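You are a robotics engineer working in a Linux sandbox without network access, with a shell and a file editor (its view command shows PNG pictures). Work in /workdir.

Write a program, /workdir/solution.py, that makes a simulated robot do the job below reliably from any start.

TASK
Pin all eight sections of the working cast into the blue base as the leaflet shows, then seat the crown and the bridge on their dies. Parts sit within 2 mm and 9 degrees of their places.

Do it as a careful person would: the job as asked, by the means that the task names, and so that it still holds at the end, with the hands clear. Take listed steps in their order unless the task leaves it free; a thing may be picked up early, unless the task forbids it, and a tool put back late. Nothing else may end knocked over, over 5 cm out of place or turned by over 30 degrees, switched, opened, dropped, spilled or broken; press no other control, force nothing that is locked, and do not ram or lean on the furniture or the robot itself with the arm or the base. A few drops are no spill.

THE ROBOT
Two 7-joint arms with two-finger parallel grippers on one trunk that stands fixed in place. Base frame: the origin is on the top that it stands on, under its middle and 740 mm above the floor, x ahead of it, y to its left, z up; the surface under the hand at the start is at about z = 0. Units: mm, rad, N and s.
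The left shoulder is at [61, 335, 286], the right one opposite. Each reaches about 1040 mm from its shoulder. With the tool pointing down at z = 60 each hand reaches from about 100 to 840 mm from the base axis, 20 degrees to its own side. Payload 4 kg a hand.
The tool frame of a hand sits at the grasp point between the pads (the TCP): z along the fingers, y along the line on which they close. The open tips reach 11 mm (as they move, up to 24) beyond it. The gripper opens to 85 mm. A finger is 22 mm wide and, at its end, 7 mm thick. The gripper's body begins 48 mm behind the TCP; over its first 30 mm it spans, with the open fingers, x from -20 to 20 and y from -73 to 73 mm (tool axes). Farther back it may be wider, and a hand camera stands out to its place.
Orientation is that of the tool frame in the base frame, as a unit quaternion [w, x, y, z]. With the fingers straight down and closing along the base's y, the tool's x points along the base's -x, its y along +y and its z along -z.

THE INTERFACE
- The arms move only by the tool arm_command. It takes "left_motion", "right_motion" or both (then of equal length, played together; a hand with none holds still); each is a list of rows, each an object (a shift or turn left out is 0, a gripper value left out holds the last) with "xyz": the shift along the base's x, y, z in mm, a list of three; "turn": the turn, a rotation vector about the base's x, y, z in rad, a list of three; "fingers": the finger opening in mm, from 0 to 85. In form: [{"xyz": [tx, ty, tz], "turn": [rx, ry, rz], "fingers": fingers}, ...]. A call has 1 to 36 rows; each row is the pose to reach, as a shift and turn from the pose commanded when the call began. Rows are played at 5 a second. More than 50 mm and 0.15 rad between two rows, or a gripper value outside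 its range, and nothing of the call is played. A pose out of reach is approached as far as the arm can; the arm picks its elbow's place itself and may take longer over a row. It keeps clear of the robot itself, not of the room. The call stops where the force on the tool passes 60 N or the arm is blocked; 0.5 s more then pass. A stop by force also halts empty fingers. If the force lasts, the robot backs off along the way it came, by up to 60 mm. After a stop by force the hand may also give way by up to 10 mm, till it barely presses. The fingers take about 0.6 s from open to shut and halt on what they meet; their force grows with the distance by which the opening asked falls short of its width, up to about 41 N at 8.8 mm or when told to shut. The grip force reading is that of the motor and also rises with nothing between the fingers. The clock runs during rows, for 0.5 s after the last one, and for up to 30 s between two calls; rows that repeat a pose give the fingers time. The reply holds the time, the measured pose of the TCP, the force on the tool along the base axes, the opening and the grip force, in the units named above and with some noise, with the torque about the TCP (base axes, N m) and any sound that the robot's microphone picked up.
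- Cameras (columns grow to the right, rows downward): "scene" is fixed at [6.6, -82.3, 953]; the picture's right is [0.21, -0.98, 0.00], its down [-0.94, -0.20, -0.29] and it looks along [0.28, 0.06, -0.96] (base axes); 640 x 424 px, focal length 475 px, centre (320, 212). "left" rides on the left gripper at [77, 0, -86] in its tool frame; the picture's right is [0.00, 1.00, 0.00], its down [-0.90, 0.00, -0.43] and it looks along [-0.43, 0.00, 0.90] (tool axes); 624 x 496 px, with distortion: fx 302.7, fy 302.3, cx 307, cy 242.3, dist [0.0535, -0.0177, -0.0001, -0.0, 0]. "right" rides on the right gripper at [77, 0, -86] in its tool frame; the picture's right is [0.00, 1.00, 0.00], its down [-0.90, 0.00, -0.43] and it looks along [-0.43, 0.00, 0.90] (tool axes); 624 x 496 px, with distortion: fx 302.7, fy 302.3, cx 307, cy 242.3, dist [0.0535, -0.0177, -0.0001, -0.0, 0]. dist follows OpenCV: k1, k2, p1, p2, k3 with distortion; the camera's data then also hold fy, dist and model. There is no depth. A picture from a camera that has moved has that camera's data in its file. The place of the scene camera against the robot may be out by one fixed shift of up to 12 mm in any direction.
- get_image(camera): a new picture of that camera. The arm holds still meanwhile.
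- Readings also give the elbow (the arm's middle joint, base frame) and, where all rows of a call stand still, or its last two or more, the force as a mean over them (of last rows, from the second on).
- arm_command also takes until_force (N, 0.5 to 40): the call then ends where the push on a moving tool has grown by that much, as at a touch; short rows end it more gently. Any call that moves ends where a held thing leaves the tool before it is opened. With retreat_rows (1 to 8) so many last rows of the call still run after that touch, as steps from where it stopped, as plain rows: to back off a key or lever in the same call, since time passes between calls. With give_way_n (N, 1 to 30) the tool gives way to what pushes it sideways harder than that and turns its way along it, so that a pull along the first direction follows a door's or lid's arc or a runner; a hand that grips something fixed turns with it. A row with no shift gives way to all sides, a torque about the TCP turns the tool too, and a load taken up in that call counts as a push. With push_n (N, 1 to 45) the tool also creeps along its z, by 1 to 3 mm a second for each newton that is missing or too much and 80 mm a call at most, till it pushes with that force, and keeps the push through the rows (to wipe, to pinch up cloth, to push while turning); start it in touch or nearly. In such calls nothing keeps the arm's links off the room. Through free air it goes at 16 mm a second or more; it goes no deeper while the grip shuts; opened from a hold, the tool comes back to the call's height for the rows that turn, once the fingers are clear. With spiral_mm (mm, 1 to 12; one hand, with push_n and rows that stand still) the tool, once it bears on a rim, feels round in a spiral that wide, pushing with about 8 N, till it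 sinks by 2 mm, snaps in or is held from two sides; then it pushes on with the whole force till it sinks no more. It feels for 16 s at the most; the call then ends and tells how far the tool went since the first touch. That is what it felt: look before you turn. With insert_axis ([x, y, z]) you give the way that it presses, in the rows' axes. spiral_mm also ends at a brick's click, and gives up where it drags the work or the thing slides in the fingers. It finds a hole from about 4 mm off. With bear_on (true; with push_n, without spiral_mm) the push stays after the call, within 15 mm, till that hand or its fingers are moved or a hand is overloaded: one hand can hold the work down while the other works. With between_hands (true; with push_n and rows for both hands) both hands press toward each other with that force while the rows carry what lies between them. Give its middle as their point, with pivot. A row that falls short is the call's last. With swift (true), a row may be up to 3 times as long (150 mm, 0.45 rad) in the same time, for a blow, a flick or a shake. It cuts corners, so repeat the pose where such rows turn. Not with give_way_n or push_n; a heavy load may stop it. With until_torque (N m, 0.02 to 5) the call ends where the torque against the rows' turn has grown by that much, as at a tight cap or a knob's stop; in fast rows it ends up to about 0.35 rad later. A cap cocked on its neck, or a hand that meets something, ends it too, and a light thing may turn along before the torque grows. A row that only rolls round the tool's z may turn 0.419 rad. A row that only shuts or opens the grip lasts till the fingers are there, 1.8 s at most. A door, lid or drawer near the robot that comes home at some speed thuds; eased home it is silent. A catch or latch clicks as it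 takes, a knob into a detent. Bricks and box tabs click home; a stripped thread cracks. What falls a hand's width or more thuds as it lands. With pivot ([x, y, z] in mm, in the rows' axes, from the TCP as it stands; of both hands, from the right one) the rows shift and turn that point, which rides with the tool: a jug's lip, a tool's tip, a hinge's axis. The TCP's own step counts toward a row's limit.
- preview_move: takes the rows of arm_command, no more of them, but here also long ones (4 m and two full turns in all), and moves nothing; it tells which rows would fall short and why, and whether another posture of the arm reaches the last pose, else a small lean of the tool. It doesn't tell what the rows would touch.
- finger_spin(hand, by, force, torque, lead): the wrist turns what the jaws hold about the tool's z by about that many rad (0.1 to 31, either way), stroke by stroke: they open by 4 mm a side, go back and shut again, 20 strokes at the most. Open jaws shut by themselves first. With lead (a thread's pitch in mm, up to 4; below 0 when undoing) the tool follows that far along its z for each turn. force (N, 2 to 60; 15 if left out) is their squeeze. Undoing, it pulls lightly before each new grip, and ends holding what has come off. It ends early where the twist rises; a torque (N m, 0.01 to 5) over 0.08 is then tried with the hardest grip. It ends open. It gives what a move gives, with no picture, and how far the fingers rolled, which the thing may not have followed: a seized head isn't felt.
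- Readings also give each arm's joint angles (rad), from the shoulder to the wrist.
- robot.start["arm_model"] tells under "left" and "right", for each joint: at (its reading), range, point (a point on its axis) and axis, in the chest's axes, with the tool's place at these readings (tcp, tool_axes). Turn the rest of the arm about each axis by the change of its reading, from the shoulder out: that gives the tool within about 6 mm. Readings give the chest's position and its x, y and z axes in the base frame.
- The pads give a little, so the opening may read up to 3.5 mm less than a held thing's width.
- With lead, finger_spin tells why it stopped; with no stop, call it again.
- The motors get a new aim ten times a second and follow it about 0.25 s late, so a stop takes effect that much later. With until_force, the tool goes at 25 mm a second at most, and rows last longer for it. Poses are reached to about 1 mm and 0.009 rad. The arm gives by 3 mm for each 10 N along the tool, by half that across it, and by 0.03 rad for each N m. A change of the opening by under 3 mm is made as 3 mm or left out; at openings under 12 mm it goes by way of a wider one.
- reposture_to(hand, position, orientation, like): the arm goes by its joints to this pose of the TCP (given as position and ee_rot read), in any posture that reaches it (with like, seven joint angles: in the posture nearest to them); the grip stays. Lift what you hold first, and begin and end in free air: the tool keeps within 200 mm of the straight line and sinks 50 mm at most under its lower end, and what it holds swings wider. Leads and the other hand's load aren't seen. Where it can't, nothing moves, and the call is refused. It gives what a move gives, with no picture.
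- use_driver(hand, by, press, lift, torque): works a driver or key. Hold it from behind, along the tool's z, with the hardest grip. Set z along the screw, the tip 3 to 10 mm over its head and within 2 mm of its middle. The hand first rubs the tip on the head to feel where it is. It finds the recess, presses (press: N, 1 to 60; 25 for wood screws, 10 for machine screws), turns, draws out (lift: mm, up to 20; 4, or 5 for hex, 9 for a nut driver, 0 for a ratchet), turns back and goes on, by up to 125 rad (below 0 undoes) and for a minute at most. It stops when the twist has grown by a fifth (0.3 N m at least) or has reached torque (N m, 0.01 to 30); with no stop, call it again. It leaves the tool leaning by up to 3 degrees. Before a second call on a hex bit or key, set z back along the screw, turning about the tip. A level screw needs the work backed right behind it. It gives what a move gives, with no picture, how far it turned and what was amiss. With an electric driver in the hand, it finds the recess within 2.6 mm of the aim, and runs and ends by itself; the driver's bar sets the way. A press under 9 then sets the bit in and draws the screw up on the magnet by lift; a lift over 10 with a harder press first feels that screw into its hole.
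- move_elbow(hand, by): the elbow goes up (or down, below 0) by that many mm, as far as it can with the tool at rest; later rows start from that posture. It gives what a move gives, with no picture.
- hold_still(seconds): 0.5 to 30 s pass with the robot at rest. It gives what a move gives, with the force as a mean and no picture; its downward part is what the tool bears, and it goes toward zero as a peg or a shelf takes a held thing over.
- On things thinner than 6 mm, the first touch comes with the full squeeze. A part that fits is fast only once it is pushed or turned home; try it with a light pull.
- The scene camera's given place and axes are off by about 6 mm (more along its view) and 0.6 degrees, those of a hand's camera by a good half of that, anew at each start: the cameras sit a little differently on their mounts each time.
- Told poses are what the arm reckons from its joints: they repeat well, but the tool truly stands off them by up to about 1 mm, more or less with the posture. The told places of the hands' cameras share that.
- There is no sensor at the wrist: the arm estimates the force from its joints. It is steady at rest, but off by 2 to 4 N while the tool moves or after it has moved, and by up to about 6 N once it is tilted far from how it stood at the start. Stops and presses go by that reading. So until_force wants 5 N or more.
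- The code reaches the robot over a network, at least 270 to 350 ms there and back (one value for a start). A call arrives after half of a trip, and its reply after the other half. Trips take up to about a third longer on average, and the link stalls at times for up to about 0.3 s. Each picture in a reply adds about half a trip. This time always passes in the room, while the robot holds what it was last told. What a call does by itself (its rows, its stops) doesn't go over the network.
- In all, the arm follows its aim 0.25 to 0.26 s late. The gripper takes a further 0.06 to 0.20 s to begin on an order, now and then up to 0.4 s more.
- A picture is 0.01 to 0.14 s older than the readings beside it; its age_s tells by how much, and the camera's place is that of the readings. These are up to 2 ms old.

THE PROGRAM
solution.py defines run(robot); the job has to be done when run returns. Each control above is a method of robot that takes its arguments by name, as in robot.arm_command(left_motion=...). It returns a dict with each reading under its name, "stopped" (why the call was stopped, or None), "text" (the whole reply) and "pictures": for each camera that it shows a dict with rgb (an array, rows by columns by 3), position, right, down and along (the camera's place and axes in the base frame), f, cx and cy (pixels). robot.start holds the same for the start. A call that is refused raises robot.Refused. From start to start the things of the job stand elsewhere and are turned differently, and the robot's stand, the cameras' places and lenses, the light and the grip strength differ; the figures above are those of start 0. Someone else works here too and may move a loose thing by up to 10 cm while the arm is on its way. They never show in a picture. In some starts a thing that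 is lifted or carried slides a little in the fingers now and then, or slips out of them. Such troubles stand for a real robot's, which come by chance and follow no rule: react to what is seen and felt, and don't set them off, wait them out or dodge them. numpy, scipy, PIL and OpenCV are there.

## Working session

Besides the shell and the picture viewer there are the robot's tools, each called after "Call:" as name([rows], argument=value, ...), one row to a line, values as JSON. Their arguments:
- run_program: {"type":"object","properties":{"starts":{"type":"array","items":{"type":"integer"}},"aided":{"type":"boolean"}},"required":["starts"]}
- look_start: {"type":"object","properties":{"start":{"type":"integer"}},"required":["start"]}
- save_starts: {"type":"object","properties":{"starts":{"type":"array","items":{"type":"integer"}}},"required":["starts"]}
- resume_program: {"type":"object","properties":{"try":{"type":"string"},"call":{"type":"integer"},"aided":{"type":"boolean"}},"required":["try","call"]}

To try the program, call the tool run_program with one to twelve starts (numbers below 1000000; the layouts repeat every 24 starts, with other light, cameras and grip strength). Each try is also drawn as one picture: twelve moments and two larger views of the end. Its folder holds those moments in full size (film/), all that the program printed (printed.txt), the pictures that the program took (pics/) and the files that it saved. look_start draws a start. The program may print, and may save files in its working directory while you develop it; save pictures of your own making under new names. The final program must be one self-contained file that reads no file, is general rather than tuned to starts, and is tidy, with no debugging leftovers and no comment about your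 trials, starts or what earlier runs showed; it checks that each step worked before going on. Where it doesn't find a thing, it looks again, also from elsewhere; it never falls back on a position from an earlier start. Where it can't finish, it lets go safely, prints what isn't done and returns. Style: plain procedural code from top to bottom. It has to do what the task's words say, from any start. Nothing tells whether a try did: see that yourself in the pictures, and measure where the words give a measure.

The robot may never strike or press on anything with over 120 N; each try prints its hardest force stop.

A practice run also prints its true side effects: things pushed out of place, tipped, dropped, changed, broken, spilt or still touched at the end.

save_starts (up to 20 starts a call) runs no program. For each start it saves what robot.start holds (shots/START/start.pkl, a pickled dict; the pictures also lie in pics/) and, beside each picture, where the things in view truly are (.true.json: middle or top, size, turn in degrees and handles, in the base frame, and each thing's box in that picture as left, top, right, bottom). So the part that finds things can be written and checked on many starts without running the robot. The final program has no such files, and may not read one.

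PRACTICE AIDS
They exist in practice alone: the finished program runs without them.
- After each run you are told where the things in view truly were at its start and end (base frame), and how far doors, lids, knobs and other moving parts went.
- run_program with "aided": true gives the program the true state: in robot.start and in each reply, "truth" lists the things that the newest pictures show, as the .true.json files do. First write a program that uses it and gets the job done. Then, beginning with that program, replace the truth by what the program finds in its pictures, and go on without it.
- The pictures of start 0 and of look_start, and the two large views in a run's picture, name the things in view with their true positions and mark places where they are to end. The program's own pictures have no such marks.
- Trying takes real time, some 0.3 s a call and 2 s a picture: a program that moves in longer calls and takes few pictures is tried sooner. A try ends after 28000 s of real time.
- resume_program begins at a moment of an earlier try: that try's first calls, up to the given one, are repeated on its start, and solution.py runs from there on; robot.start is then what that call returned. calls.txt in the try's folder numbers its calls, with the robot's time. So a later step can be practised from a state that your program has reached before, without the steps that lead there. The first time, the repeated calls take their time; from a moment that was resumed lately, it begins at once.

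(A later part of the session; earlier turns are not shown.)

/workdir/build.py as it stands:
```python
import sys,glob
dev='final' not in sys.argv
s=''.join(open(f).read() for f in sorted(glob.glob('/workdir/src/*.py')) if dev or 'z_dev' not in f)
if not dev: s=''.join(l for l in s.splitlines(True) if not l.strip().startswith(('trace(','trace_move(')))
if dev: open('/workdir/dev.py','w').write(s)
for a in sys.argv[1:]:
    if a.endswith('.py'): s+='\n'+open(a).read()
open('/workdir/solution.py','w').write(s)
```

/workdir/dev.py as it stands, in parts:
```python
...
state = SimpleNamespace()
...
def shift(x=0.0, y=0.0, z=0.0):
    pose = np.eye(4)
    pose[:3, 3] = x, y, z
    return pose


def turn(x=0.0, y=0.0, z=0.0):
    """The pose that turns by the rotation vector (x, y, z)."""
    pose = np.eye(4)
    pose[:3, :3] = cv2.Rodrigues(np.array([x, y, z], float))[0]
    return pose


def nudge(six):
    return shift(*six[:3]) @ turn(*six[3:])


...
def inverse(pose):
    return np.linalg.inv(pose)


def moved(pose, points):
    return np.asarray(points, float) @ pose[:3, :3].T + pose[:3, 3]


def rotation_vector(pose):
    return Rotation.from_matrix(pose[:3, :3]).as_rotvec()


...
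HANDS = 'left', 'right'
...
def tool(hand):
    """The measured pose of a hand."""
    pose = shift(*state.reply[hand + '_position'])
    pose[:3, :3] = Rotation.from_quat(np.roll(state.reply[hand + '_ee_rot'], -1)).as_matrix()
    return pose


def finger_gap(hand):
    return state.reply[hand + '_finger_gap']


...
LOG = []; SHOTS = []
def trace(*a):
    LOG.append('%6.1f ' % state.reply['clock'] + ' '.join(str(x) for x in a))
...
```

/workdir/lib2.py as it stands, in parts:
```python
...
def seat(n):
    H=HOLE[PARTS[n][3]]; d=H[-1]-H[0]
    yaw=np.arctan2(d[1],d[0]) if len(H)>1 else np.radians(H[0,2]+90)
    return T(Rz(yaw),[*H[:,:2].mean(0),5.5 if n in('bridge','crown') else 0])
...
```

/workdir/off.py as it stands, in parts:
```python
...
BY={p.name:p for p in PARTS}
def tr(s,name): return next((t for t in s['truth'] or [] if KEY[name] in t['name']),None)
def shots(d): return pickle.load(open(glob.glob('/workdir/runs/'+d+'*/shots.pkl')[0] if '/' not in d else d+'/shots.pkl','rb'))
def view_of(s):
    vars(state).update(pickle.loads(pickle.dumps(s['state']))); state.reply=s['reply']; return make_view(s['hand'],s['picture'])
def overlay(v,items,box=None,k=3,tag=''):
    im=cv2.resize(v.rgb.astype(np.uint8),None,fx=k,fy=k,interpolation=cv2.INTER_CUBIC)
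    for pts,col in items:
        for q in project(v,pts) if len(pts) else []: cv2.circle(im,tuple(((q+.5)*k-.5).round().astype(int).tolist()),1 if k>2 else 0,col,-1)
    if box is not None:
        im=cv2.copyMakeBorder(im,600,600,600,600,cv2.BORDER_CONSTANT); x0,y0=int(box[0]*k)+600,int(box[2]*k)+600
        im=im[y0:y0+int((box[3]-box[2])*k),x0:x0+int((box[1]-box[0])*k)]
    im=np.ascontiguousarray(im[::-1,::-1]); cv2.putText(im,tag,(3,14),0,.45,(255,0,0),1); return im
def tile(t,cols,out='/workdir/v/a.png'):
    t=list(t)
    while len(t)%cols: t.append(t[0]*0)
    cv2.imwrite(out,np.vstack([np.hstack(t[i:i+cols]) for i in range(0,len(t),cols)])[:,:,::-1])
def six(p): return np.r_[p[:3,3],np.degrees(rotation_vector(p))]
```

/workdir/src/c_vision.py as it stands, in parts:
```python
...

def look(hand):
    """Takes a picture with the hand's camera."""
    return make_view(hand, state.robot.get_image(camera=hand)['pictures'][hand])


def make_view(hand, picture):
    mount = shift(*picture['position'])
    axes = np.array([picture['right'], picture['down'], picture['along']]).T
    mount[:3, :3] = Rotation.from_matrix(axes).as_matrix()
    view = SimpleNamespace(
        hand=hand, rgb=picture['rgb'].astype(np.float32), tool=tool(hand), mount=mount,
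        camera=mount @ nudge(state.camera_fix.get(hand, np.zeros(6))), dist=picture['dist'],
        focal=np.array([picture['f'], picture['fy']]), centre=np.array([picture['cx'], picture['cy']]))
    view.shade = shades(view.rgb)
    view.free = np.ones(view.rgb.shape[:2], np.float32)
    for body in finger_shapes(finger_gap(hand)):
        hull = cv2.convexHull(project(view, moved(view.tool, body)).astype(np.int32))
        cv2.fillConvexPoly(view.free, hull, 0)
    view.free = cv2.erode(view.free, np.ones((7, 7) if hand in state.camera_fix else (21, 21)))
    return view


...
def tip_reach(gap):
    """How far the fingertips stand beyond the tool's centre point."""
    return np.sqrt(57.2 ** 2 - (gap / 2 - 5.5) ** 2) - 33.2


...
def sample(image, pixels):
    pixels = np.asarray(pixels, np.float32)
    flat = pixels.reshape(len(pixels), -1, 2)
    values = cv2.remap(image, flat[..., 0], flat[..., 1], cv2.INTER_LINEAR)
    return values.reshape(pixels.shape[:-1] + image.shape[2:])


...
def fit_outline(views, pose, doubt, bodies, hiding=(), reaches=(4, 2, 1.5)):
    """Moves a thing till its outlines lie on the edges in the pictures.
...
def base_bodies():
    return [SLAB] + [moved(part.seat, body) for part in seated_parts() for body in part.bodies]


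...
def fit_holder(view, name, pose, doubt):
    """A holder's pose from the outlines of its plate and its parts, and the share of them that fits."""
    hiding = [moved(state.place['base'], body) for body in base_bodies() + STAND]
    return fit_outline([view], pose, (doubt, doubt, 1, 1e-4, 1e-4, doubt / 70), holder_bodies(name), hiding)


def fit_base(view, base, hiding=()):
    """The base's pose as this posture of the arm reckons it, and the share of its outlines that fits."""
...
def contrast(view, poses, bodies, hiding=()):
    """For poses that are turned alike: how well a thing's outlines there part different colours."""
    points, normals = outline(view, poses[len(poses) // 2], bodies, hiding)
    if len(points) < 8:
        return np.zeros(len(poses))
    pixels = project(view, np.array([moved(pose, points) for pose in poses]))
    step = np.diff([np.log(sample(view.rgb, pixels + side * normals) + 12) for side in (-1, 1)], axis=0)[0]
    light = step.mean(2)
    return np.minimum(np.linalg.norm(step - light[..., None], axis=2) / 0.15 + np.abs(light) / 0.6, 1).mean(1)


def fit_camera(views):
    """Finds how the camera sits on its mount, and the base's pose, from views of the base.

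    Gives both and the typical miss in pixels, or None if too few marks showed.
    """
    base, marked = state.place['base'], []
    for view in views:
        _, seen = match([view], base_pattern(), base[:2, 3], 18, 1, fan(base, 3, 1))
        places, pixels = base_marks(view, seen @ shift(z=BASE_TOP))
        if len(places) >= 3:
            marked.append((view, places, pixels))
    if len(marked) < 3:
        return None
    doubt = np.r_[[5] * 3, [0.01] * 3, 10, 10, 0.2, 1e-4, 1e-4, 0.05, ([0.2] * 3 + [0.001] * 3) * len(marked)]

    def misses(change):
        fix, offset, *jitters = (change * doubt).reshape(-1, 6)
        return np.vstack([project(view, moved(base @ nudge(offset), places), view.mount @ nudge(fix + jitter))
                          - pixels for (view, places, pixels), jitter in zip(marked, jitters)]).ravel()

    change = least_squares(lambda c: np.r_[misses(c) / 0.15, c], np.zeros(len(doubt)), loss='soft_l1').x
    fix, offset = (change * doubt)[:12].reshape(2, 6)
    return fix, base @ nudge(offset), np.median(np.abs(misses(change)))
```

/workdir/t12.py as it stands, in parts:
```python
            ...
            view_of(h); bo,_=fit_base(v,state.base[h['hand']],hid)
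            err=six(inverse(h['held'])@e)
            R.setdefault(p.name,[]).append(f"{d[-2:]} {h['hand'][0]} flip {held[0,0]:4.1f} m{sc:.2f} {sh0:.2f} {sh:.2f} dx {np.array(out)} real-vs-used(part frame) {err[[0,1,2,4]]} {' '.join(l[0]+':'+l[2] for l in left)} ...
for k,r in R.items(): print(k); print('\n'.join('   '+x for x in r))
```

```bash
cd /workdir && python - <<'E'
s=open('src/c_vision.py').read()
a=s.index('def look(hand)'); b=s.index("    view.shade = shades")
s=s[:a]+'''def look(hand):
    """Takes a picture with the hand's camera."""
    state.reply = state.robot.get_image(camera=hand)
    return make_view(hand, state.reply['pictures'][hand])


def camera_pose(picture):
    pose = shift(*picture['position'])
    pose[:3, :3] = Rotation.from_matrix(np.transpose([picture[k] for k in ('right', 'down', 'along')])).as_matrix()
    return pose


def make_view(hand, picture):
    """A picture with its camera's pose, which is tied to the tool's so that both share one frame."""
    pose = camera_pose(picture) @ inverse(state.mount[hand])
    pose[:3, 3] = tool(hand)[:3, 3]
    view = SimpleNamespace(
        rgb=picture['rgb'].astype(np.float32), tool=pose, mount=pose @ state.mount[hand],
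        camera=pose @ state.mount[hand] @ nudge(state.camera_fix.get(hand, np.zeros(6))), dist=picture['dist'],
        focal=np.array([picture['f'], picture['fy']]), centre=np.array([picture['cx'], picture['cy']]))
'''+s[b:]
open('src/c_vision.py','w').write(s)
s=open('off.py').read()
s=s.replace("def shots(d): return pickle","def shots0(d): return pickle")
s=s.replace("def view_of(s):",'''def shots(d):
    A=shots0(d)
    if 'mount' in A[0]['state']: return A
    M={};D={}
    for hand in HANDS:
        T=[];C=[]
        for s in A:
            if s['hand']==hand: state.reply=s['reply']; T.append(tool(hand)); C.append(camera_pose(s['picture']))
        if not T: continue
        X=np.array([np.c_[t[:3,:3],np.eye(3)] for t in T]); Y=np.array([(c-t)[:3,3] for t,c in zip(T,C)])-X[:,:,:3]@[76.8,0,-86]
        x=np.linalg.lstsq(np.vstack([X.reshape(-1,6),np.eye(6)[:3]*2]),np.r_[Y.ravel(),0,0,0],rcond=None)[0]
        M[hand]=shift(*(x[:3]+[76.8,0,-86])); M[hand][:3,:3]=Rotation.from_matrix([t[:3,:3].T@c[:3,:3] for t,c in zip(T,C)]).mean().as_matrix(); D[hand]=x[3:]
    for s in A:
        s['state']['mount']=M
        for h in s['state'].get('base',{}): s['state']['base'][h]=shift(*-D[h])@s['state']['base'][h]
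    return A
def view_of(s):''')
open('off.py','w').write(s)
s=open('t12.py').read()
s=s.replace("err=six(inverse(h['held'])@e)","""vo=view_of(h); Dl=h['picture']['position']-vo.mount[:3,3]; vo.camera=shift(*Dl)@vo.camera; bo,_=fit_base(vo,shift(*Dl)@state.base[h['hand']],hid)
            err=six(inverse(b2@p.seat)@bo@p.seat@inverse(h['held'])@e); N.append(out)""").replace("R={}","R={};N=[]").replace("print('\\n'.join('   '+x for x in r))","print('\\n'.join('   '+x for x in r))").replace("m{sc:.2f} {sh0:.2f} {sh:.2f} ","").replace("real-vs-used(part frame)","err").replace("err[[0,1,2,4]]","err[:3]")+"print(np.mean(N,0),np.std(N,0),np.median(np.abs(N),0))\n"
open('t12.py','w').write(s)
E
python build.py; python t12.py
```

```text
two-molar section
   30 l flip  1.0 dx [-0.06 -0.03 -0.08] err [ 0.64 -0.99  0.44] 0:0.2
   32 l flip  1.0 dx [-0.39 -0.34 -0.43] err [-0.73  0.15  0.9 ] 0:0.3
   34 r flip  1.0 dx [-0.44 -0.4  -0.43] err [0.72 0.83 0.79] 0:0.1
   37 r flip  1.0 dx [-0.17 -0.1  -0.15] err [ 0.75 -0.56  0.64] 0:0.3
   25 l flip  1.0 dx [0.13 0.17 0.12] err [ 1.36  0.86 -0.12] 0:0.4
single molar section
   30 l flip  1.0 dx [-0.28 -0.2  -0.25] err [-0.06 -0.23  0.51] 0:0.1
   32 l flip  1.0 dx [-0.54 -0.5  -0.56] err [1.41 0.53 0.19] 0:0.2
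   34 r flip -1.0 dx [0.4  0.47 0.3 ] err [ 1.45 -1.54  0.62] 0:11.2 0.8:11.3 -0.8:0.3
   37 l flip  1.0 dx [-0.24 -0.22 -0.22] err [ 0.49 -0.47  0.5 ] 0:0.1
   38 l flip  1.0 dx [-0.29 -0.21 -0.32] err [ 1.46 -0.02  0.58] 0:11.2 0.8:11.2 -0.8:0.3
three-tooth section
   30 l flip  0.9 dx [-0.13 -0.17  0.08] err [-0.2  -0.2   0.69] 0:0.7
   32 l flip  1.0 dx [-0.49 -0.47 -0.46] err [ 0.4  -0.31  0.62] 0:0.4
   34 r flip  1.0 dx [0.33 0.48 0.41] err [ 2.42 -2.48  0.25] 0:11.1 0.8:10.9 -0.8:0.1
   37 l flip  0.9 dx [0.02 0.09 0.09] err [ 0.12 -0.4   0.6 ] 0:2.8
   25 r flip -1.0 dx [-0.3  -0.25 -0.53] err [ 0.48  0.25 -0.53] 0:11.1 0.8:11.0 -0.8:11.0 0:11.0 0:10.9
incisor section
   30 l flip  1.0 dx [-0.03  0.03 -0.1 ] err [ 0.66 -1.52  0.15] 0:-0.2
   32 l flip  1.0 dx [-0.46 -0.39 -0.57] err [-0.14 -1.7  -0.03] 0:2.0
   34 r flip -1.0 dx [0.32 0.39 0.25] err [-0.77 -1.54 -0.3 ] 0:5.5 0.8:0.6
   37 l flip  1.0 dx [0.64 0.41 0.61] err [ 0.41 -1.58  0.34] 0:10.9 0.8:0.8
   25 r flip -1.0 dx [-0.07  0.07 -0.23] err [ 0.06 -1.17  0.35] 0:0.7
   38 l flip  1.0 dx [0.28 0.32 0.14] err [ 0.44 -1.64 -0.28] 0:0.1
blue die
   30 l flip  1.0 dx [-0.25 -0.24 -0.31] err [ 0.07 -0.45 -0.36] 0:0.8
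   32 l flip  1.0 dx [-0.    0.5   0.43] err [0.26 0.41 0.08] 0:1.2
   34 l flip  1.0 dx [-0.36 -0.31 -0.05] err [ 0.16 -0.59 -0.91] 0:1.1
   37 l flip  1.0 dx [0.16 0.22 0.29] err [-0.47  0.05  0.67] 0:15.5 0.8:14.4 -0.8:14.8 0:14.5 0:14.5
   25 r flip -1.0 dx [0.45 0.51 0.47] err [-0.69 -0.28  0.1 ] 0:7.6 0.8:8.0 -0.8:8.1 0:8.0 0:8.2
   38 l flip  1.0 dx [-0.01  0.06  0.17] err [-0.26  0.12 -0.58] 0:1.0
toothless section
   30 l flip  1.0 dx [ 0.03 -0.07  0.02] err [ 0.12 -1.08  0.13] 0:9.5 0.8:8.5 -0.8:8.1 0:8.1 0:9.6
   32 l flip  1.0 dx [0.44 0.47 0.4 ] err [-0.23  0.6  -1.52] 0:12.0 0.8:8.5 -0.8:8.4 0:8.0 0:10.0
   34 l flip  1.0 dx [0.07 0.09 0.04] err [ 0.31 -1.32  0.53] 0:14.1 0.8:14.9 -0.8:14.3 0:13.9 0:15.7
   37 l flip  1.0 dx [-0.33 -0.27  0.2 ] err [0.15 0.25 0.15] 0:4.4 0.8:4.5 -0.8:4.3 0:4.3 0:4.3
green die
   30 r flip -1.0 dx [0.07 0.09 0.02] err [-0.29  1.58 -0.17] 0:7.5
   32 l flip  1.0 dx [-0.23  0.96  0.09] err [-0.57  0.55 -0.47] 0:7.6
   34 l flip  1.0 dx [-0.03  0.02 -0.06] err [ 0.01 -0.48 -0.27] 0:7.0
   37 l flip  1.0 dx [-0.09 -0.05 -0.05] err [-0.34  1.04 -0.51] 0:16.2 0.8:7.4
   38 l flip  1.0 dx [-0.28 -0.19 -0.27] err [-0.59  0.48 -0.06] 0:1.0
red die
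   30 l flip  1.0 dx [-0.14 -0.09 -0.09] err [-0.82  0.66 -0.47] 0:15.9 0.8:7.0
   32 l flip -1.0 dx [-0.17 -0.15 -0.11] err [0.13 0.75 0.04] 0:8.4 0.8:7.1
   34 l flip  1.0 dx [0.17 0.23 0.15] err [-0.3  -0.29 -0.01] 0:7.4
   37 l flip  1.0 dx [0.04 0.06 0.05] err [ 0.67 -0.25 -0.76] 0:7.2
   25 r flip -1.0 dx [0.05 0.12 0.03] err [-0.44  1.38 -0.5 ] 0:0.7
   38 l flip -1.0 dx [-0.09 -0.01 -0.13] err [-0.13  0.53 -0.04] 0:6.9
bridge
   30 l flip  1.0 dx [-0.36 -0.34 -0.49] err [-0.97 -0.83  0.29] 0:1.1
   32 l flip  1.0 dx [-0.22 -0.21 -0.19] err [-0.49  0.62  0.35] 0:1.6
   34 l flip  1.0 dx [0.3  0.28 0.12] err [-0.06 -1.13  0.31] 0:1.4
   37 l flip  1.0 dx [-0.32 -0.27 -0.18] err [0.18 0.46 0.56] 0:1.9
   25 r flip -1.0 dx [-0.4  -0.39 -0.45] err [-1.73 -1.19  0.39] 0:0.9
   38 l flip  1.0 dx [0.2  0.1  0.21] err [-0.07 -0.62  0.69] 0:1.1
crown
   30 l flip -1.0 dx [0.85 0.41 0.39] err [-1.06  0.19  0.76] 0:1.2
   32 l flip  1.0 dx [ 0.23 -0.34 -0.32] err [ 0.61 -0.05  0.38] 0:1.5
   34 l flip  1.0 dx [-0.04 -0.04 -0.07] err [-0.35  0.77  0.06] 0:1.8
   37 l flip -1.0 dx [0.8  0.45 0.54] err [-0.1  -0.71  0.62] 0:1.9
   25 r flip -1.0 dx [0.47 0.34 0.14] err [0.1  2.34 0.33] 0:1.0
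   38 l flip  1.0 dx [-0.33 -0.31 -0.2 ] err [ 0.19  0.39 -0.01] 0:1.4
[-0.02  0.01 -0.03] [0.32 0.31 0.29] [0.24 0.23 0.2 ]
```

```bash
cd /workdir && python - <<'E'
s=open('src/c_vision.py').read()
b=s.index('def fit_camera')
s=s[:b]+'''def fit_held(view, part, held, doubt):
    """The pose of a part between the fingers, in the tool's frame, from where it was expected."""
    pads = shift(z=tip_reach(finger_gap(view.hand)) - 5)
    bodies = [moved(inverse(pads) @ held, body) for body in part.bodies + part.pins]
    slides = np.arange(-8, 8.1, 0.4)
    best = -np.inf, None
    for lean in np.radians(np.arange(-24, 25, 3)):
        poses = [view.tool @ pads @ shift(x=slide) @ turn(y=lean) for slide in slides]
        scores = contrast(view, poses, bodies) - 0.12 * np.tanh(np.hypot(slides / 2.5, lean / 0.12))
        if scores.max() > best[0]:
            best = scores.max(), poses[scores.argmax()]
    pose, _ = fit_outline([view], best[1], doubt, bodies, reaches=(2.5, 1.5))
    trace('   held score', round(best[0], 2))
    return inverse(view.tool) @ pose @ inverse(pads) @ held


def standing_height(view, part, home, around):
    """How far a part stands above its home among the bodies around it, or None if it is not there."""
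    rises = np.arange(-2, 12.1, 0.4)
    scores = np.concatenate([contrast(view, [shift(z=z) @ home for z in group], part.bodies, around)
                             for group in np.array_split(rises, 6)])
    return rises[scores.argmax()], scores.max(), scores[3:8].max()


'''+s[b:]
s=s.replace("        rgb=picture['rgb'].astype(np.float32), tool=pose,","        hand=hand, rgb=picture['rgb'].astype(np.float32), tool=pose,")
open('src/c_vision.py','w').write(s)
E
python build.py
cat > t13.py <<'E'
from off import *
import time,dev
rng=np.random.default_rng(0); R={}; T={}; t0=time.time(); n=0
for d in '015_start30','015_start32','015_start34','015_start37','015_start25','015_start38':
    A=shots(d)
    for i,s in enumerate(A):
        if s['by']=='pick' and A[i-1]['by']=='sight_holder':
            p=BY[s['part']]
            v=view_of(A[i-1]); H,sh=fit_holder(v,p.holder,s['state']['place'][p.holder],1)
            v=view_of(s); held=inverse(v.tool)@H@p.slot
            h=A[i+2]
            if h['by']!='insert' or h['part']!=p.name: continue
            v=view_of(h); D=(1,.3,.001,1e-4,.03,.02)
            ref=inverse(v.tool)@fit_outline([v],v.tool@held,(1,.5,.001,1e-4,.01,.02),p.bodies+p.pins,reaches=(2.5,1.5))[0]
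            for k in range(3):
                g=ref if k==0 else shift(rng.uniform(-5,5),0,19)@turn(y=rng.uniform(-.2,.2))@shift(z=-19)@ref
                e=fit_held(v,p,g,D); n+=1
                tip=(0,0,15 if p.cap else 0); pt=moved(e,tip)-moved(ref,tip)
                R.setdefault(p.name,[]).append((k,pt[0]+.66*pt[2],np.degrees(rotation_vector(e@inverse(ref)))[1],float(dev.LOG[-1].split()[-1])))
            hid=[]
            for tag,h in ('in',A[i+4]),('absent',A[i+2]):
                if h['part']!=p.name: continue
                v=view_of(h); hid=[moved(v.tool@ref,b) for b in p.bodies] if tag=='absent' else []
                b,_=fit_base(v,state.base[h['hand']],hid); around=[moved(b,x) for x in base_bodies()]
                T.setdefault((p.name,tag),[]).append(standing_height(v,p,b@p.seat,around+hid))
print((time.time()-t0)/n)
for k,r in R.items():
    r=np.array(r); z=r[r[:,0]==0]; q=r[r[:,0]>0]
    print(k[:7],'still',z[:,1].round(1),z[:,2].round(1),z[:,3]); print('     slid',q[:,1].round(1),q[:,2].round(0))
for k,r in T.items(): print(k[0][:7],k[1],' | '.join('%.1f %.2f %.2f'%x for x in r))
E
python t13.py
```

```text
0.2631126171276893
two-mol still [-0.  -0.  -0.   0.1  0. ] [-0.1  0.1 -0.1  0.3  0.1] [0.95 0.98 0.99 0.96 0.99]
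     slid [-0.2  0.9 -0.1 -0.   0.7  0.3  0.2  0.2  0.1  0.1] [-1.  7. -0. -0.  2.  2.  1.  1.  1.  1.]
single  still [-0.   0.  -0.   0.1  0. ] [-0.2  0.6 -0.3  0.8  0.2] [0.99 1.   0.98 1.   1.  ]
     slid [-0.  -0.1  0.2  0.1  0.7  0.   0.1  0.   0.1  0.1] [ 0. -1.  4.  3.  2.  0.  1.  0.  1.  0.]
three-t still [-0.  -0.  -0.  -0.  -4.4] [-0.  -0.2  0.  -0.  -0.2] [0.73 0.89 0.91 0.84 0.83]
     slid [ 1.1 -0.3 -0.2 -0.3 -0.1  0.2  0.1  0.1 -4.6 -3.9] [24. -1. -1. -1. -1.  1.  0.  0. -1.  1.]
incisor still [-0.1 -0.1 -0.1 -0.  -0.   0. ] [-0.6 -0.4 -0.3 -0.5 -0.4  0.1] [0.82 0.79 0.89 0.81 0.81 0.84]
     slid [-0.4 -0.4 -0.3 -0.6 -0.3 -0.1 -0.1 -0.2 -0.   0.2  0.   0. ] [-2. -2. -1. -4. -1. -1. -1. -1. -1.  2.  0. -0.]
blue di still [-0.4 -0.1 -0.1 -0.1 -0.  -0. ] [-1.2 -0.3 -0.3 -1.  -0.8 -0.2] [0.87 0.8  0.87 0.93 0.96 0.81]
     slid [-0.  -0.6  0.   0.8 -0.3  0.7 -0.2 -0.1 -0.1 -0.  -0.7 -0.7] [ 0. -2. -0. -4. -2. -4. -1. -1. -1. -0. -8. -7.]
toothle still [0.  0.7 1.9 0.3] [-3.8 -2.7  3.5  0.9] [0.8  0.79 0.73 0.91]
     slid [ 0.   0.  -0.5 -0.5  1.8  2.  -0.6 -0.8] [-3. -4. -8. -9.  3.  4. -2. -4.]
green d still [-0.   1.7  0.   0.1  0. ] [-0.1 -1.   0.2  0.4  0.1] [0.86 0.85 0.9  0.89 0.92]
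     slid [-0.2 -0.   1.7  1.5  0.1  0.1  0.1 -0.1  0.1  0.1] [-2.  0. -1. -2.  0.  0.  0. -1.  1.  1.]
red die still [ 0.   0.  -0.   0.1 -0.   0. ] [ 0.2  0.2  0.1  0.3 -0.   0. ] [0.9  0.87 0.91 0.93 0.93 0.88]
     slid [ 0.   0.   0.   0.1 -0.1 -0.1  0.1  0.2  1.2  0.1  0.2 -0.3] [ 0.  0.  0.  1. -1. -1.  1.  2.  4.  1.  1. -2.]
bridge still [ 0.   0.  -0.   0.  -0.1  0.1] [ 0.1  0.2 -0.1  0.4  0.4  0.2] [0.81 0.85 0.84 0.89 0.55 0.84]
     slid [ 0.2 -0.2  0.1 -0.1  0.   2.6  0.1  0.1  0.3  0.3  0.6  0.1] [ 2. -1.  1. -1. -2. -0.  1.  1.  3.  3.  5.  0.]
crown still [ 0. -0.  0.  0.  0. -0.] [-0.  -0.1 -0.  -0.1  0.  -0. ] [0.99 1.   1.   1.   0.98 1.  ]
     slid [ 0.5  3.5  0.7 -0.1 -0.5 -0.5  7.1 -0.5  0.1  0.5  0.4  0.3] [  9.  -3.  11.  -1. -13. -13.  -9. -10.  -8.   9.   8.   7.]
two-mol in 0.4 0.95 0.95 | 0.4 0.95 0.95 | -0.4 0.96 0.96 | -0.4 0.93 0.93 | -0.8 0.96 0.96
two-mol absent 12.0 0.32 0.10 | 12.0 0.36 0.26 | 12.0 0.30 0.09 | 12.0 0.27 0.10 | 7.2 0.30 0.07
single  in 0.4 0.97 0.97 | 1.6 0.96 0.95 | 0.4 0.95 0.95 | 1.6 0.97 0.96 | 1.6 0.97 0.97
single  absent 12.0 0.35 0.15 | 7.2 0.33 0.08 | 12.0 0.28 0.11 | 12.0 0.36 0.15 | 12.0 0.36 0.10
three-t in 3.6 0.80 0.79 | 0.8 0.89 0.89 | 0.4 0.88 0.88 | 3.6 0.85 0.82 | 2.8 0.28 0.25
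three-t absent -0.0 0.56 0.56 | 7.2 0.28 0.08 | 6.4 0.25 0.11 | -0.0 0.48 0.48 | 9.6 0.22 0.06
incisor in 0.4 0.86 0.86 | 2.8 0.83 0.81 | 0.4 0.89 0.89 | 0.4 0.83 0.83 | 0.4 0.84 0.84 | 0.4 0.85 0.85
incisor absent -0.0 0.31 0.31 | 12.0 0.27 0.20 | -0.0 0.42 0.42 | 12.0 0.33 0.23 | -0.0 0.24 0.24 | 12.0 0.34 0.20
blue di in 0.4 1.00 1.00 | 1.6 0.98 0.97 | 0.4 1.00 1.00 | 12.0 0.56 0.38 | 0.4 0.99 0.99 | 0.8 1.00 1.00
blue di absent 12.0 0.64 0.33 | 12.0 0.59 0.34 | 12.0 0.62 0.40 | 11.6 0.69 0.38 | 10.4 0.54 0.49 | 12.0 0.74 0.27
toothle in -1.2 0.94 0.94 | -1.2 0.95 0.94 | 2.4 0.95 0.93 | -2.0 1.00 1.00
toothle absent 12.0 0.79 0.37 | 12.0 0.64 0.44 | 5.6 0.56 0.36 | 6.4 0.50 0.17
green d in 2.4 0.91 0.90 | 1.2 0.95 0.94 | 1.6 0.94 0.93 | 0.8 0.97 0.97 | 1.6 0.97 0.95
green d absent 2.8 0.69 0.62 | 0.4 0.72 0.72 | 0.4 0.73 0.73 | 2.8 0.64 0.60 | 12.0 0.38 0.31
red die in 2.4 0.97 0.95 | 1.6 0.94 0.93 | 8.8 0.93 0.88 | 2.0 0.98 0.96 | 1.6 0.98 0.98 | 1.6 0.97 0.96
red die absent 2.8 0.67 0.61 | 4.4 0.74 0.63 | 6.4 0.74 0.46 | 6.0 0.82 0.48 | 12.0 0.36 0.22 | 12.0 0.65 0.44
bridge in 1.2 0.90 0.90 | 0.8 0.93 0.93 | -0.0 0.94 0.94 | 1.6 0.90 0.89 | 2.8 0.62 0.57 | 2.0 0.90 0.88
bridge absent 9.6 0.75 0.55 | 9.6 0.84 0.54 | 7.6 0.87 0.78 | 12.0 0.83 0.72 | 4.0 0.51 0.41 | 10.8 0.86 0.67
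crown in 0.8 1.00 1.00 | -0.4 0.97 0.97 | 2.4 0.98 0.85 | -0.0 0.99 0.99 | 0.8 1.00 1.00 | 4.4 0.98 0.93
crown absent -0.0 0.87 0.87 | 9.6 0.84 0.73 | 3.2 0.83 0.76 | 10.0 0.92 0.83 | 9.6 0.76 0.52 | 2.4 0.85 0.71
```

```bash
cd /workdir && python - <<'E'
s=open('src/c_vision.py').read()
a=s.index("    step = np.diff([np.log"); b=s.index("def fit_held")
s=s[:a]+'''    logs = np.log(np.array([sample(view.rgb, pixels + out * normals) for out in (-1, 1, 3)]) + 12)
    steps = np.diff(logs, axis=0)
    light = steps.mean(3)
    across, beyond = np.linalg.norm(steps - light[..., None], axis=3) / 0.2 + np.abs(light) / 0.5
    return (np.maximum(across - beyond, 0) / (across + 1)).mean(1)


'''+s[b:]
s=s.replace("- 0.12 * np.tanh","- 0.06 * np.tanh")
a=s.index("    rises = np.arange(-2"); b=s.index("def fit_camera")
s=s[:a]+'''    fits = [fit_outline([view], shift(z=z) @ home, (0.2, 0.2, 0.5, 0.005, 0.005, 0.02), part.bodies, around, (2, 1.5))
            for z in (0, 3, 6, 9)]
    best = max(fits[1:], key=lambda fit: fit[1])
    return (fits[0][0] - home)[2, 3], fits[0][1], best[1], contrast(view, [fits[0][0]], part.bodies, around)[0], max(contrast(view, [f[0]], part.bodies, around)[0] for f in fits[1:])


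'''+s[b:]
open('src/c_vision.py','w').write(s)
s=open('t13.py').read().replace("'%.1f %.2f %.2f'%x","'%.1f %2.0f/%2.0f %2.0f/%2.0f'%(x[0],*np.array(x[1:])*100)"); open('t13.py','w').write(s)
E
python build.py; python t13.py
```

```text
0.29731252164016536
two-mol still [-0.   0.4  0.3  0.1  0. ] [-0.1  1.4  1.6  0.3  0.1] [0.26 0.39 0.4  0.43 0.46]
     slid [  0.8 -13.8   0.1   0.1   0.7   0.3   0.2   0.2   0.1   0.1] [  7. -32.   0.   1.   2.   2.   1.   1.   1.   1.]
single  still [-0.   0.4 -0.   0.1  0. ] [-0.2  5.9 -0.3  0.8  0.2] [0.4  0.32 0.44 0.52 0.51]
     slid [-0.   0.   0.4  0.4 -0.1  0.   0.1  0.   0.1  0.1] [ 0.  1.  6.  6. -1.  0.  1.  0.  1.  0.]
three-t still [-0.  -0.  -0.   0.  -4.5] [-0.  -0.2  0.   0.1 -0.3] [0.18 0.34 0.29 0.26 0.25]
     slid [ 0.2 -0.  -0.  -0.1  0.1  0.5  0.1  0.1 -4.6 -4.6] [ 3. -0.  0. -0.  1.  3.  1.  0. -1. -1.]
incisor still [-0.1 -0.1 -0.1 -0.  -0.1  0. ] [-0.6 -0.4 -0.3 -0.5 -0.8  0.1] [0.24 0.28 0.26 0.29 0.27 0.35]
     slid [-0.1  0.  -0.3 -0.  -0.3  0.2  0.  -0.2  0.4 -0.3 -0.   0.1] [-0.  0. -1. -0. -1.  0. -0. -1.  2. -2. -0.  0.]
blue di still [-0.4 -0.8 -0.6 -0.1 -0.  -0.3] [-1.2 -2.6 -2.4 -1.  -0.7 -0.9] [0.34 0.29 0.3  0.39 0.38 0.32]
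     slid [ -0.7  -0.6  -0.7 -10.1  -0.7  -5.9  -0.2  -0.1   0.1  -0.   -0.5  -0.4] [ -2.  -2.  -2. -28.  -3. -16.  -1.  -1.   0.  -0.  -2.  -1.]
toothle still [ 0.  -0.4  3.2  0.3] [-3.8 -7.7  9.2  0.9] [0.27 0.35 0.26 0.35]
     slid [ 0.   0.1 -0.3 -0.5  3.2  3.2 -0.6 -0.7] [-3. -4. -7. -9.  9.  9. -2. -3.]
green d still [-8.5  1.7  0.   0.1  0. ] [-23.7  -1.    0.2   0.4   0.1] [0.32 0.35 0.39 0.37 0.34]
     slid [-9.9 -2.6  1.6  1.5  0.1  0.1  0.1  0.1 -9.6 -9.6] [-28.  -7.  -2.  -2.   0.   0.   0.   0. -28. -28.]
red die still [ 0.   0.  -0.   0.1 -0.   0. ] [ 0.2  0.2  0.1  0.3 -0.   0. ] [0.47 0.24 0.38 0.44 0.41 0.39]
     slid [  0.    0.  -10.8   0.1  -0.    0.1   0.1   0.    0.1   0.1   0.1  -0.1] [  0.   0. -31.   1.  -1.   0.   1.   0.   0.   1.   1.  -1.]
bridge still [ 0.   0.  -0.   0.   0.   0.1] [ 0.1  0.2 -0.1  0.4  0.4  0.2] [0.21 0.35 0.19 0.3  0.11 0.31]
     slid [ 0.2  0.2  0.1 -0.1 -0.5  2.6  0.1  0.1  3.4 -4.1  0.3  0.1] [  2.   2.   1.  -1. -11.  -0.   1.   1.  18.  26.   2.   0.]
crown still [ 0.  -0.  -0.1  0.  -1.5 -0. ] [ -0.   -0.1  -3.1  -0.1 -24.   -0. ] [0.56 0.66 0.67 0.63 0.39 0.62]
     slid [ 0.5 -0.1 -0.6 -0.6 -0.5 -0.4 -1.8 -1.4 -1.6  0.5 -0.8  0.9] [  9.  -3. -13. -13. -13. -10. -26. -22. -26.   9. -16.  16.]
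two-mol in 0.2 74/50 25/22 | 0.2 73/62 28/30 | -0.0 62/45 19/19 | -0.2 61/49 25/22 | -0.1 72/49 26/24
two-mol absent 0.0  0/ 7  2/10 | -0.1 20/ 2 14/ 7 | 0.0  0/ 7  1/ 7 | 0.0  0/12  1/10 | 0.0  0/13  1/12
single  in 0.3 71/46 29/24 | 0.1 71/43 28/23 | 0.1 53/43 25/26 | 0.2 77/46 31/24 | 0.2 63/42 24/23
single  absent -0.0  3/12  2/11 | 0.0  0/19  1/15 | 0.0  1/11  1/ 9 | 0.0  0/15  1/12 | 0.0  0/15  1/13
three-t in 0.2 64/57 21/27 | 0.1 80/47 28/23 | 0.1 71/35 28/23 | 0.2 72/62 25/29 | 0.0  8/10  5/10
three-t absent 0.0 14/16 15/17 | 0.0  0/18  1/13 | -0.0  2/11  1/ 9 | 0.0  6/16 12/17 | 0.0  0/ 5  1/ 7
incisor in -0.1 58/22 23/17 | 0.2 66/51 26/25 | -0.1 68/22 32/21 | 0.1 69/34 30/24 | -0.2 62/21 28/20 | 0.0 67/40 29/25
incisor absent -0.0  4/ 9  4/ 7 | -0.0  1/15  4/12 | 0.1 12/12  9/ 7 | -0.0  1/11  4/13 | -0.0  1/ 5  4/ 6 | -0.0  0/12  4/12
blue di in -0.1 79/49 31/24 | -0.1 71/39 34/23 | 0.1 81/47 37/25 | 0.0 10/20  9/16 | 0.0 41/15 28/30 | -0.1 77/46 30/24
blue di absent 0.0  0/20  2/11 | 0.0  0/21  5/ 9 | 0.0  6/27  6/12 | -0.0 12/36  8/15 | 0.0 18/15 11/17 | 0.0  2/26  2/12
toothle in -0.1 59/39 25/22 | -0.1 60/46 28/23 | -0.2 84/41 33/24 | -0.2 79/31 50/24
toothle absent -0.0  0/22  2/15 | 0.1  5/31  4/15 | -0.0  4/33  5/22 | 0.0  0/44  2/27
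green d in 0.4 63/49 24/27 | 0.3 71/54 27/28 | 0.2 61/44 26/32 | 0.0 66/50 30/32 | 0.3 55/16 30/21
green d absent 0.0 20/19 15/18 | -0.0 22/21 13/13 | 0.0 18/18 14/11 | 0.0 13/25 10/14 | 0.0  3/16  3/12
red die in 0.1 58/53 25/30 | 0.1 49/38 24/27 | 0.1 49/48 23/34 | 0.2 61/51 27/34 | -0.1 64/33 32/25 | -0.2 67/30 34/29
red die absent 0.0 25/31 15/18 | 0.0 29/33 21/24 | 0.0 18/19  5/ 9 | 0.0 19/10 10/14 | 0.0  4/16  2/11 | 0.0 21/29 10/17
bridge in 0.4 62/52 21/26 | 0.3 63/37 31/17 | 0.1 65/36 30/15 | 0.0 38/47 21/20 | 0.1 15/26 11/19 | 0.4 59/48 18/22
bridge absent -0.0 16/50 10/16 | -0.1 14/34  6/11 | -0.0 27/45 12/22 | -0.0 26/42 15/24 | 0.1  5/19 10/18 | -0.1 21/28 12/15
crown in -0.0 68/43 26/22 | 0.1 40/49 16/30 | 0.1 42/48 14/34 | 0.1 70/44 31/29 | 0.0 78/40 40/37 | 0.0 44/44 19/22
crown absent 0.0 28/49 11/25 | 0.1 13/53  9/28 | 0.1 15/57 13/30 | 0.0 18/52 14/33 | -0.0  4/35  6/17 | 0.0 21/38  6/26
```

```bash
cd /workdir && python - <<'E'
s=open('src/c_vision.py').read()
a=s.index("    logs = np.log(np.array([sample"); b=s.index("def fit_held")
s=s[:a]+'''    step = np.log((sample(view.rgb, pixels - 1.3 * normals) + 12) / (sample(view.rgb, pixels + 1.3 * normals) + 12))
    light = step.mean(2)
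    strength = np.linalg.norm(step - light[..., None], axis=2) / 0.25 + np.abs(light) / 1.5
    return (strength / (strength + 1)).mean(1)


'''+s[b:]
s=s.replace("- 0.06 * np.tanh(np.hypot(slides / 2.5, lean / 0.12))","- 0.05 * np.tanh(np.hypot(slides / 2.5, lean / 0.12)) - 0.4 * lean ** 2")
open('src/c_vision.py','w').write(s)
E
python build.py; python t13.py | head -21
```

```text
0.3030780921747655
two-mol still [-0.  -0.   0.   0.1  0. ] [-0.1  0.1  0.1  0.3  0.1] [0.57 0.57 0.56 0.58 0.64]
     slid [ 0.   0.2  0.1 -0.  -0.   0.1  0.2  0.2  0.1  0.1] [ 0.  1.  0. -0. -0.  0.  1.  1.  1.  1.]
single  still [-0.   0.  -0.   0.1  0. ] [-0.2  0.6 -0.3  0.8  0.2] [0.59 0.6  0.6  0.66 0.61]
     slid [-0.  -0.1  0.   0.  -0.1 -0.1  0.1  0.  -0.  -0.2] [ 0. -1.  0.  0. -1. -2.  1.  0. -0. -2.]
three-t still [-0.  -0.  -0.   0.  -4.5] [-0.  -0.2  0.   0.1 -0.3] [0.35 0.48 0.5  0.44 0.47]
     slid [ 1.2 -0.3 -0.3 -0.2 -0.1  0.2  0.1  0.1 -4.6 -3.9] [22. -1. -2. -1. -1.  1.  1.  0. -1.  1.]
incisor still [-0.1 -0.1 -0.1 -0.  -0.   0. ] [-0.6 -0.4 -0.3 -0.5 -0.4  0.1] [0.44 0.43 0.48 0.45 0.45 0.49]
     slid [-0.4 -0.4 -0.6 -0.2 -0.3 -0.1  0.  -0.2 -0.   0.3 -0.4  0. ] [-2. -2. -4. -2. -1. -1. -0. -1. -1.  2. -3. -0.]
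blue di still [-0.7 -0.7 -0.1 -0.1 -0.  -0. ] [-2.5 -2.5 -0.3 -1.  -0.8 -0.2] [0.43 0.41 0.45 0.49 0.57 0.42]
     slid [-0.7 -0.6  0.  -0.9 -0.3 -0.5 -0.2 -0.3 -0.1 -0.  -0.5 -0.4] [-2. -2. -0. -7. -2. -2. -1. -2. -1. -0. -2. -1.]
toothle still [ 0.  -0.4  1.9  0.3] [-3.8 -7.7  3.5  0.9] [0.38 0.45 0.42 0.52]
     slid [-0.2  0.1 -0.6 -0.3  1.8  2.  -0.6 -0.8] [-5. -4. -8. -7.  3.  4. -2. -4.]
green d still [-0.   1.5  0.   0.1  0. ] [-0.1 -1.8  0.2  0.4  0.1] [0.45 0.45 0.49 0.46 0.51]
     slid [-0.2 -0.   1.6  1.5  0.1  0.1  0.1 -0.   0.1 -0. ] [-2.  0. -2. -2.  0.  0.  0. -0.  1. -0.]
red die still [ 0.   0.  -0.   0.1 -0.   0. ] [ 0.2  0.2  0.1  0.3 -0.   0. ] [0.56 0.48 0.52 0.55 0.57 0.56]
     slid [ 0.   0.   0.   0.1 -0.  -0.1  3.2  1.5  0.1  0.1  0.1 -0.1] [ 0.  0.  0.  1. -1. -1. 11.  6.  0.  1.  1. -1.]
bridge still [ 0.   0.   0.   0.  -0.1  0.1] [ 0.1  0.2 -0.1  0.4  0.4  0.2] [0.39 0.4  0.38 0.41 0.27 0.41]
     slid [ 0.2 -0.2  0.2 -0.1 -0.4  2.6  0.1  0.1  0.3 -0.   0.6  0.1] [  2.  -1.   3.  -1. -11.  -0.   1.   1.   3.   1.   5.   0.]
crown still [ 0. -0.  0.  0.  0. -0.] [-0.  -0.1 -0.1 -0.1  0.  -0. ] [0.57 0.66 0.67 0.64 0.64 0.61]
     slid [ 0.5 -0.2  1.  -0.6 -0.5 -0.5 -0.3 -0.5 -0.2  0.5  1.4 -0.7] [  9.  -6.  17. -13. -13. -13.  -6. -10.  -8.   9.  23. -15.]
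```

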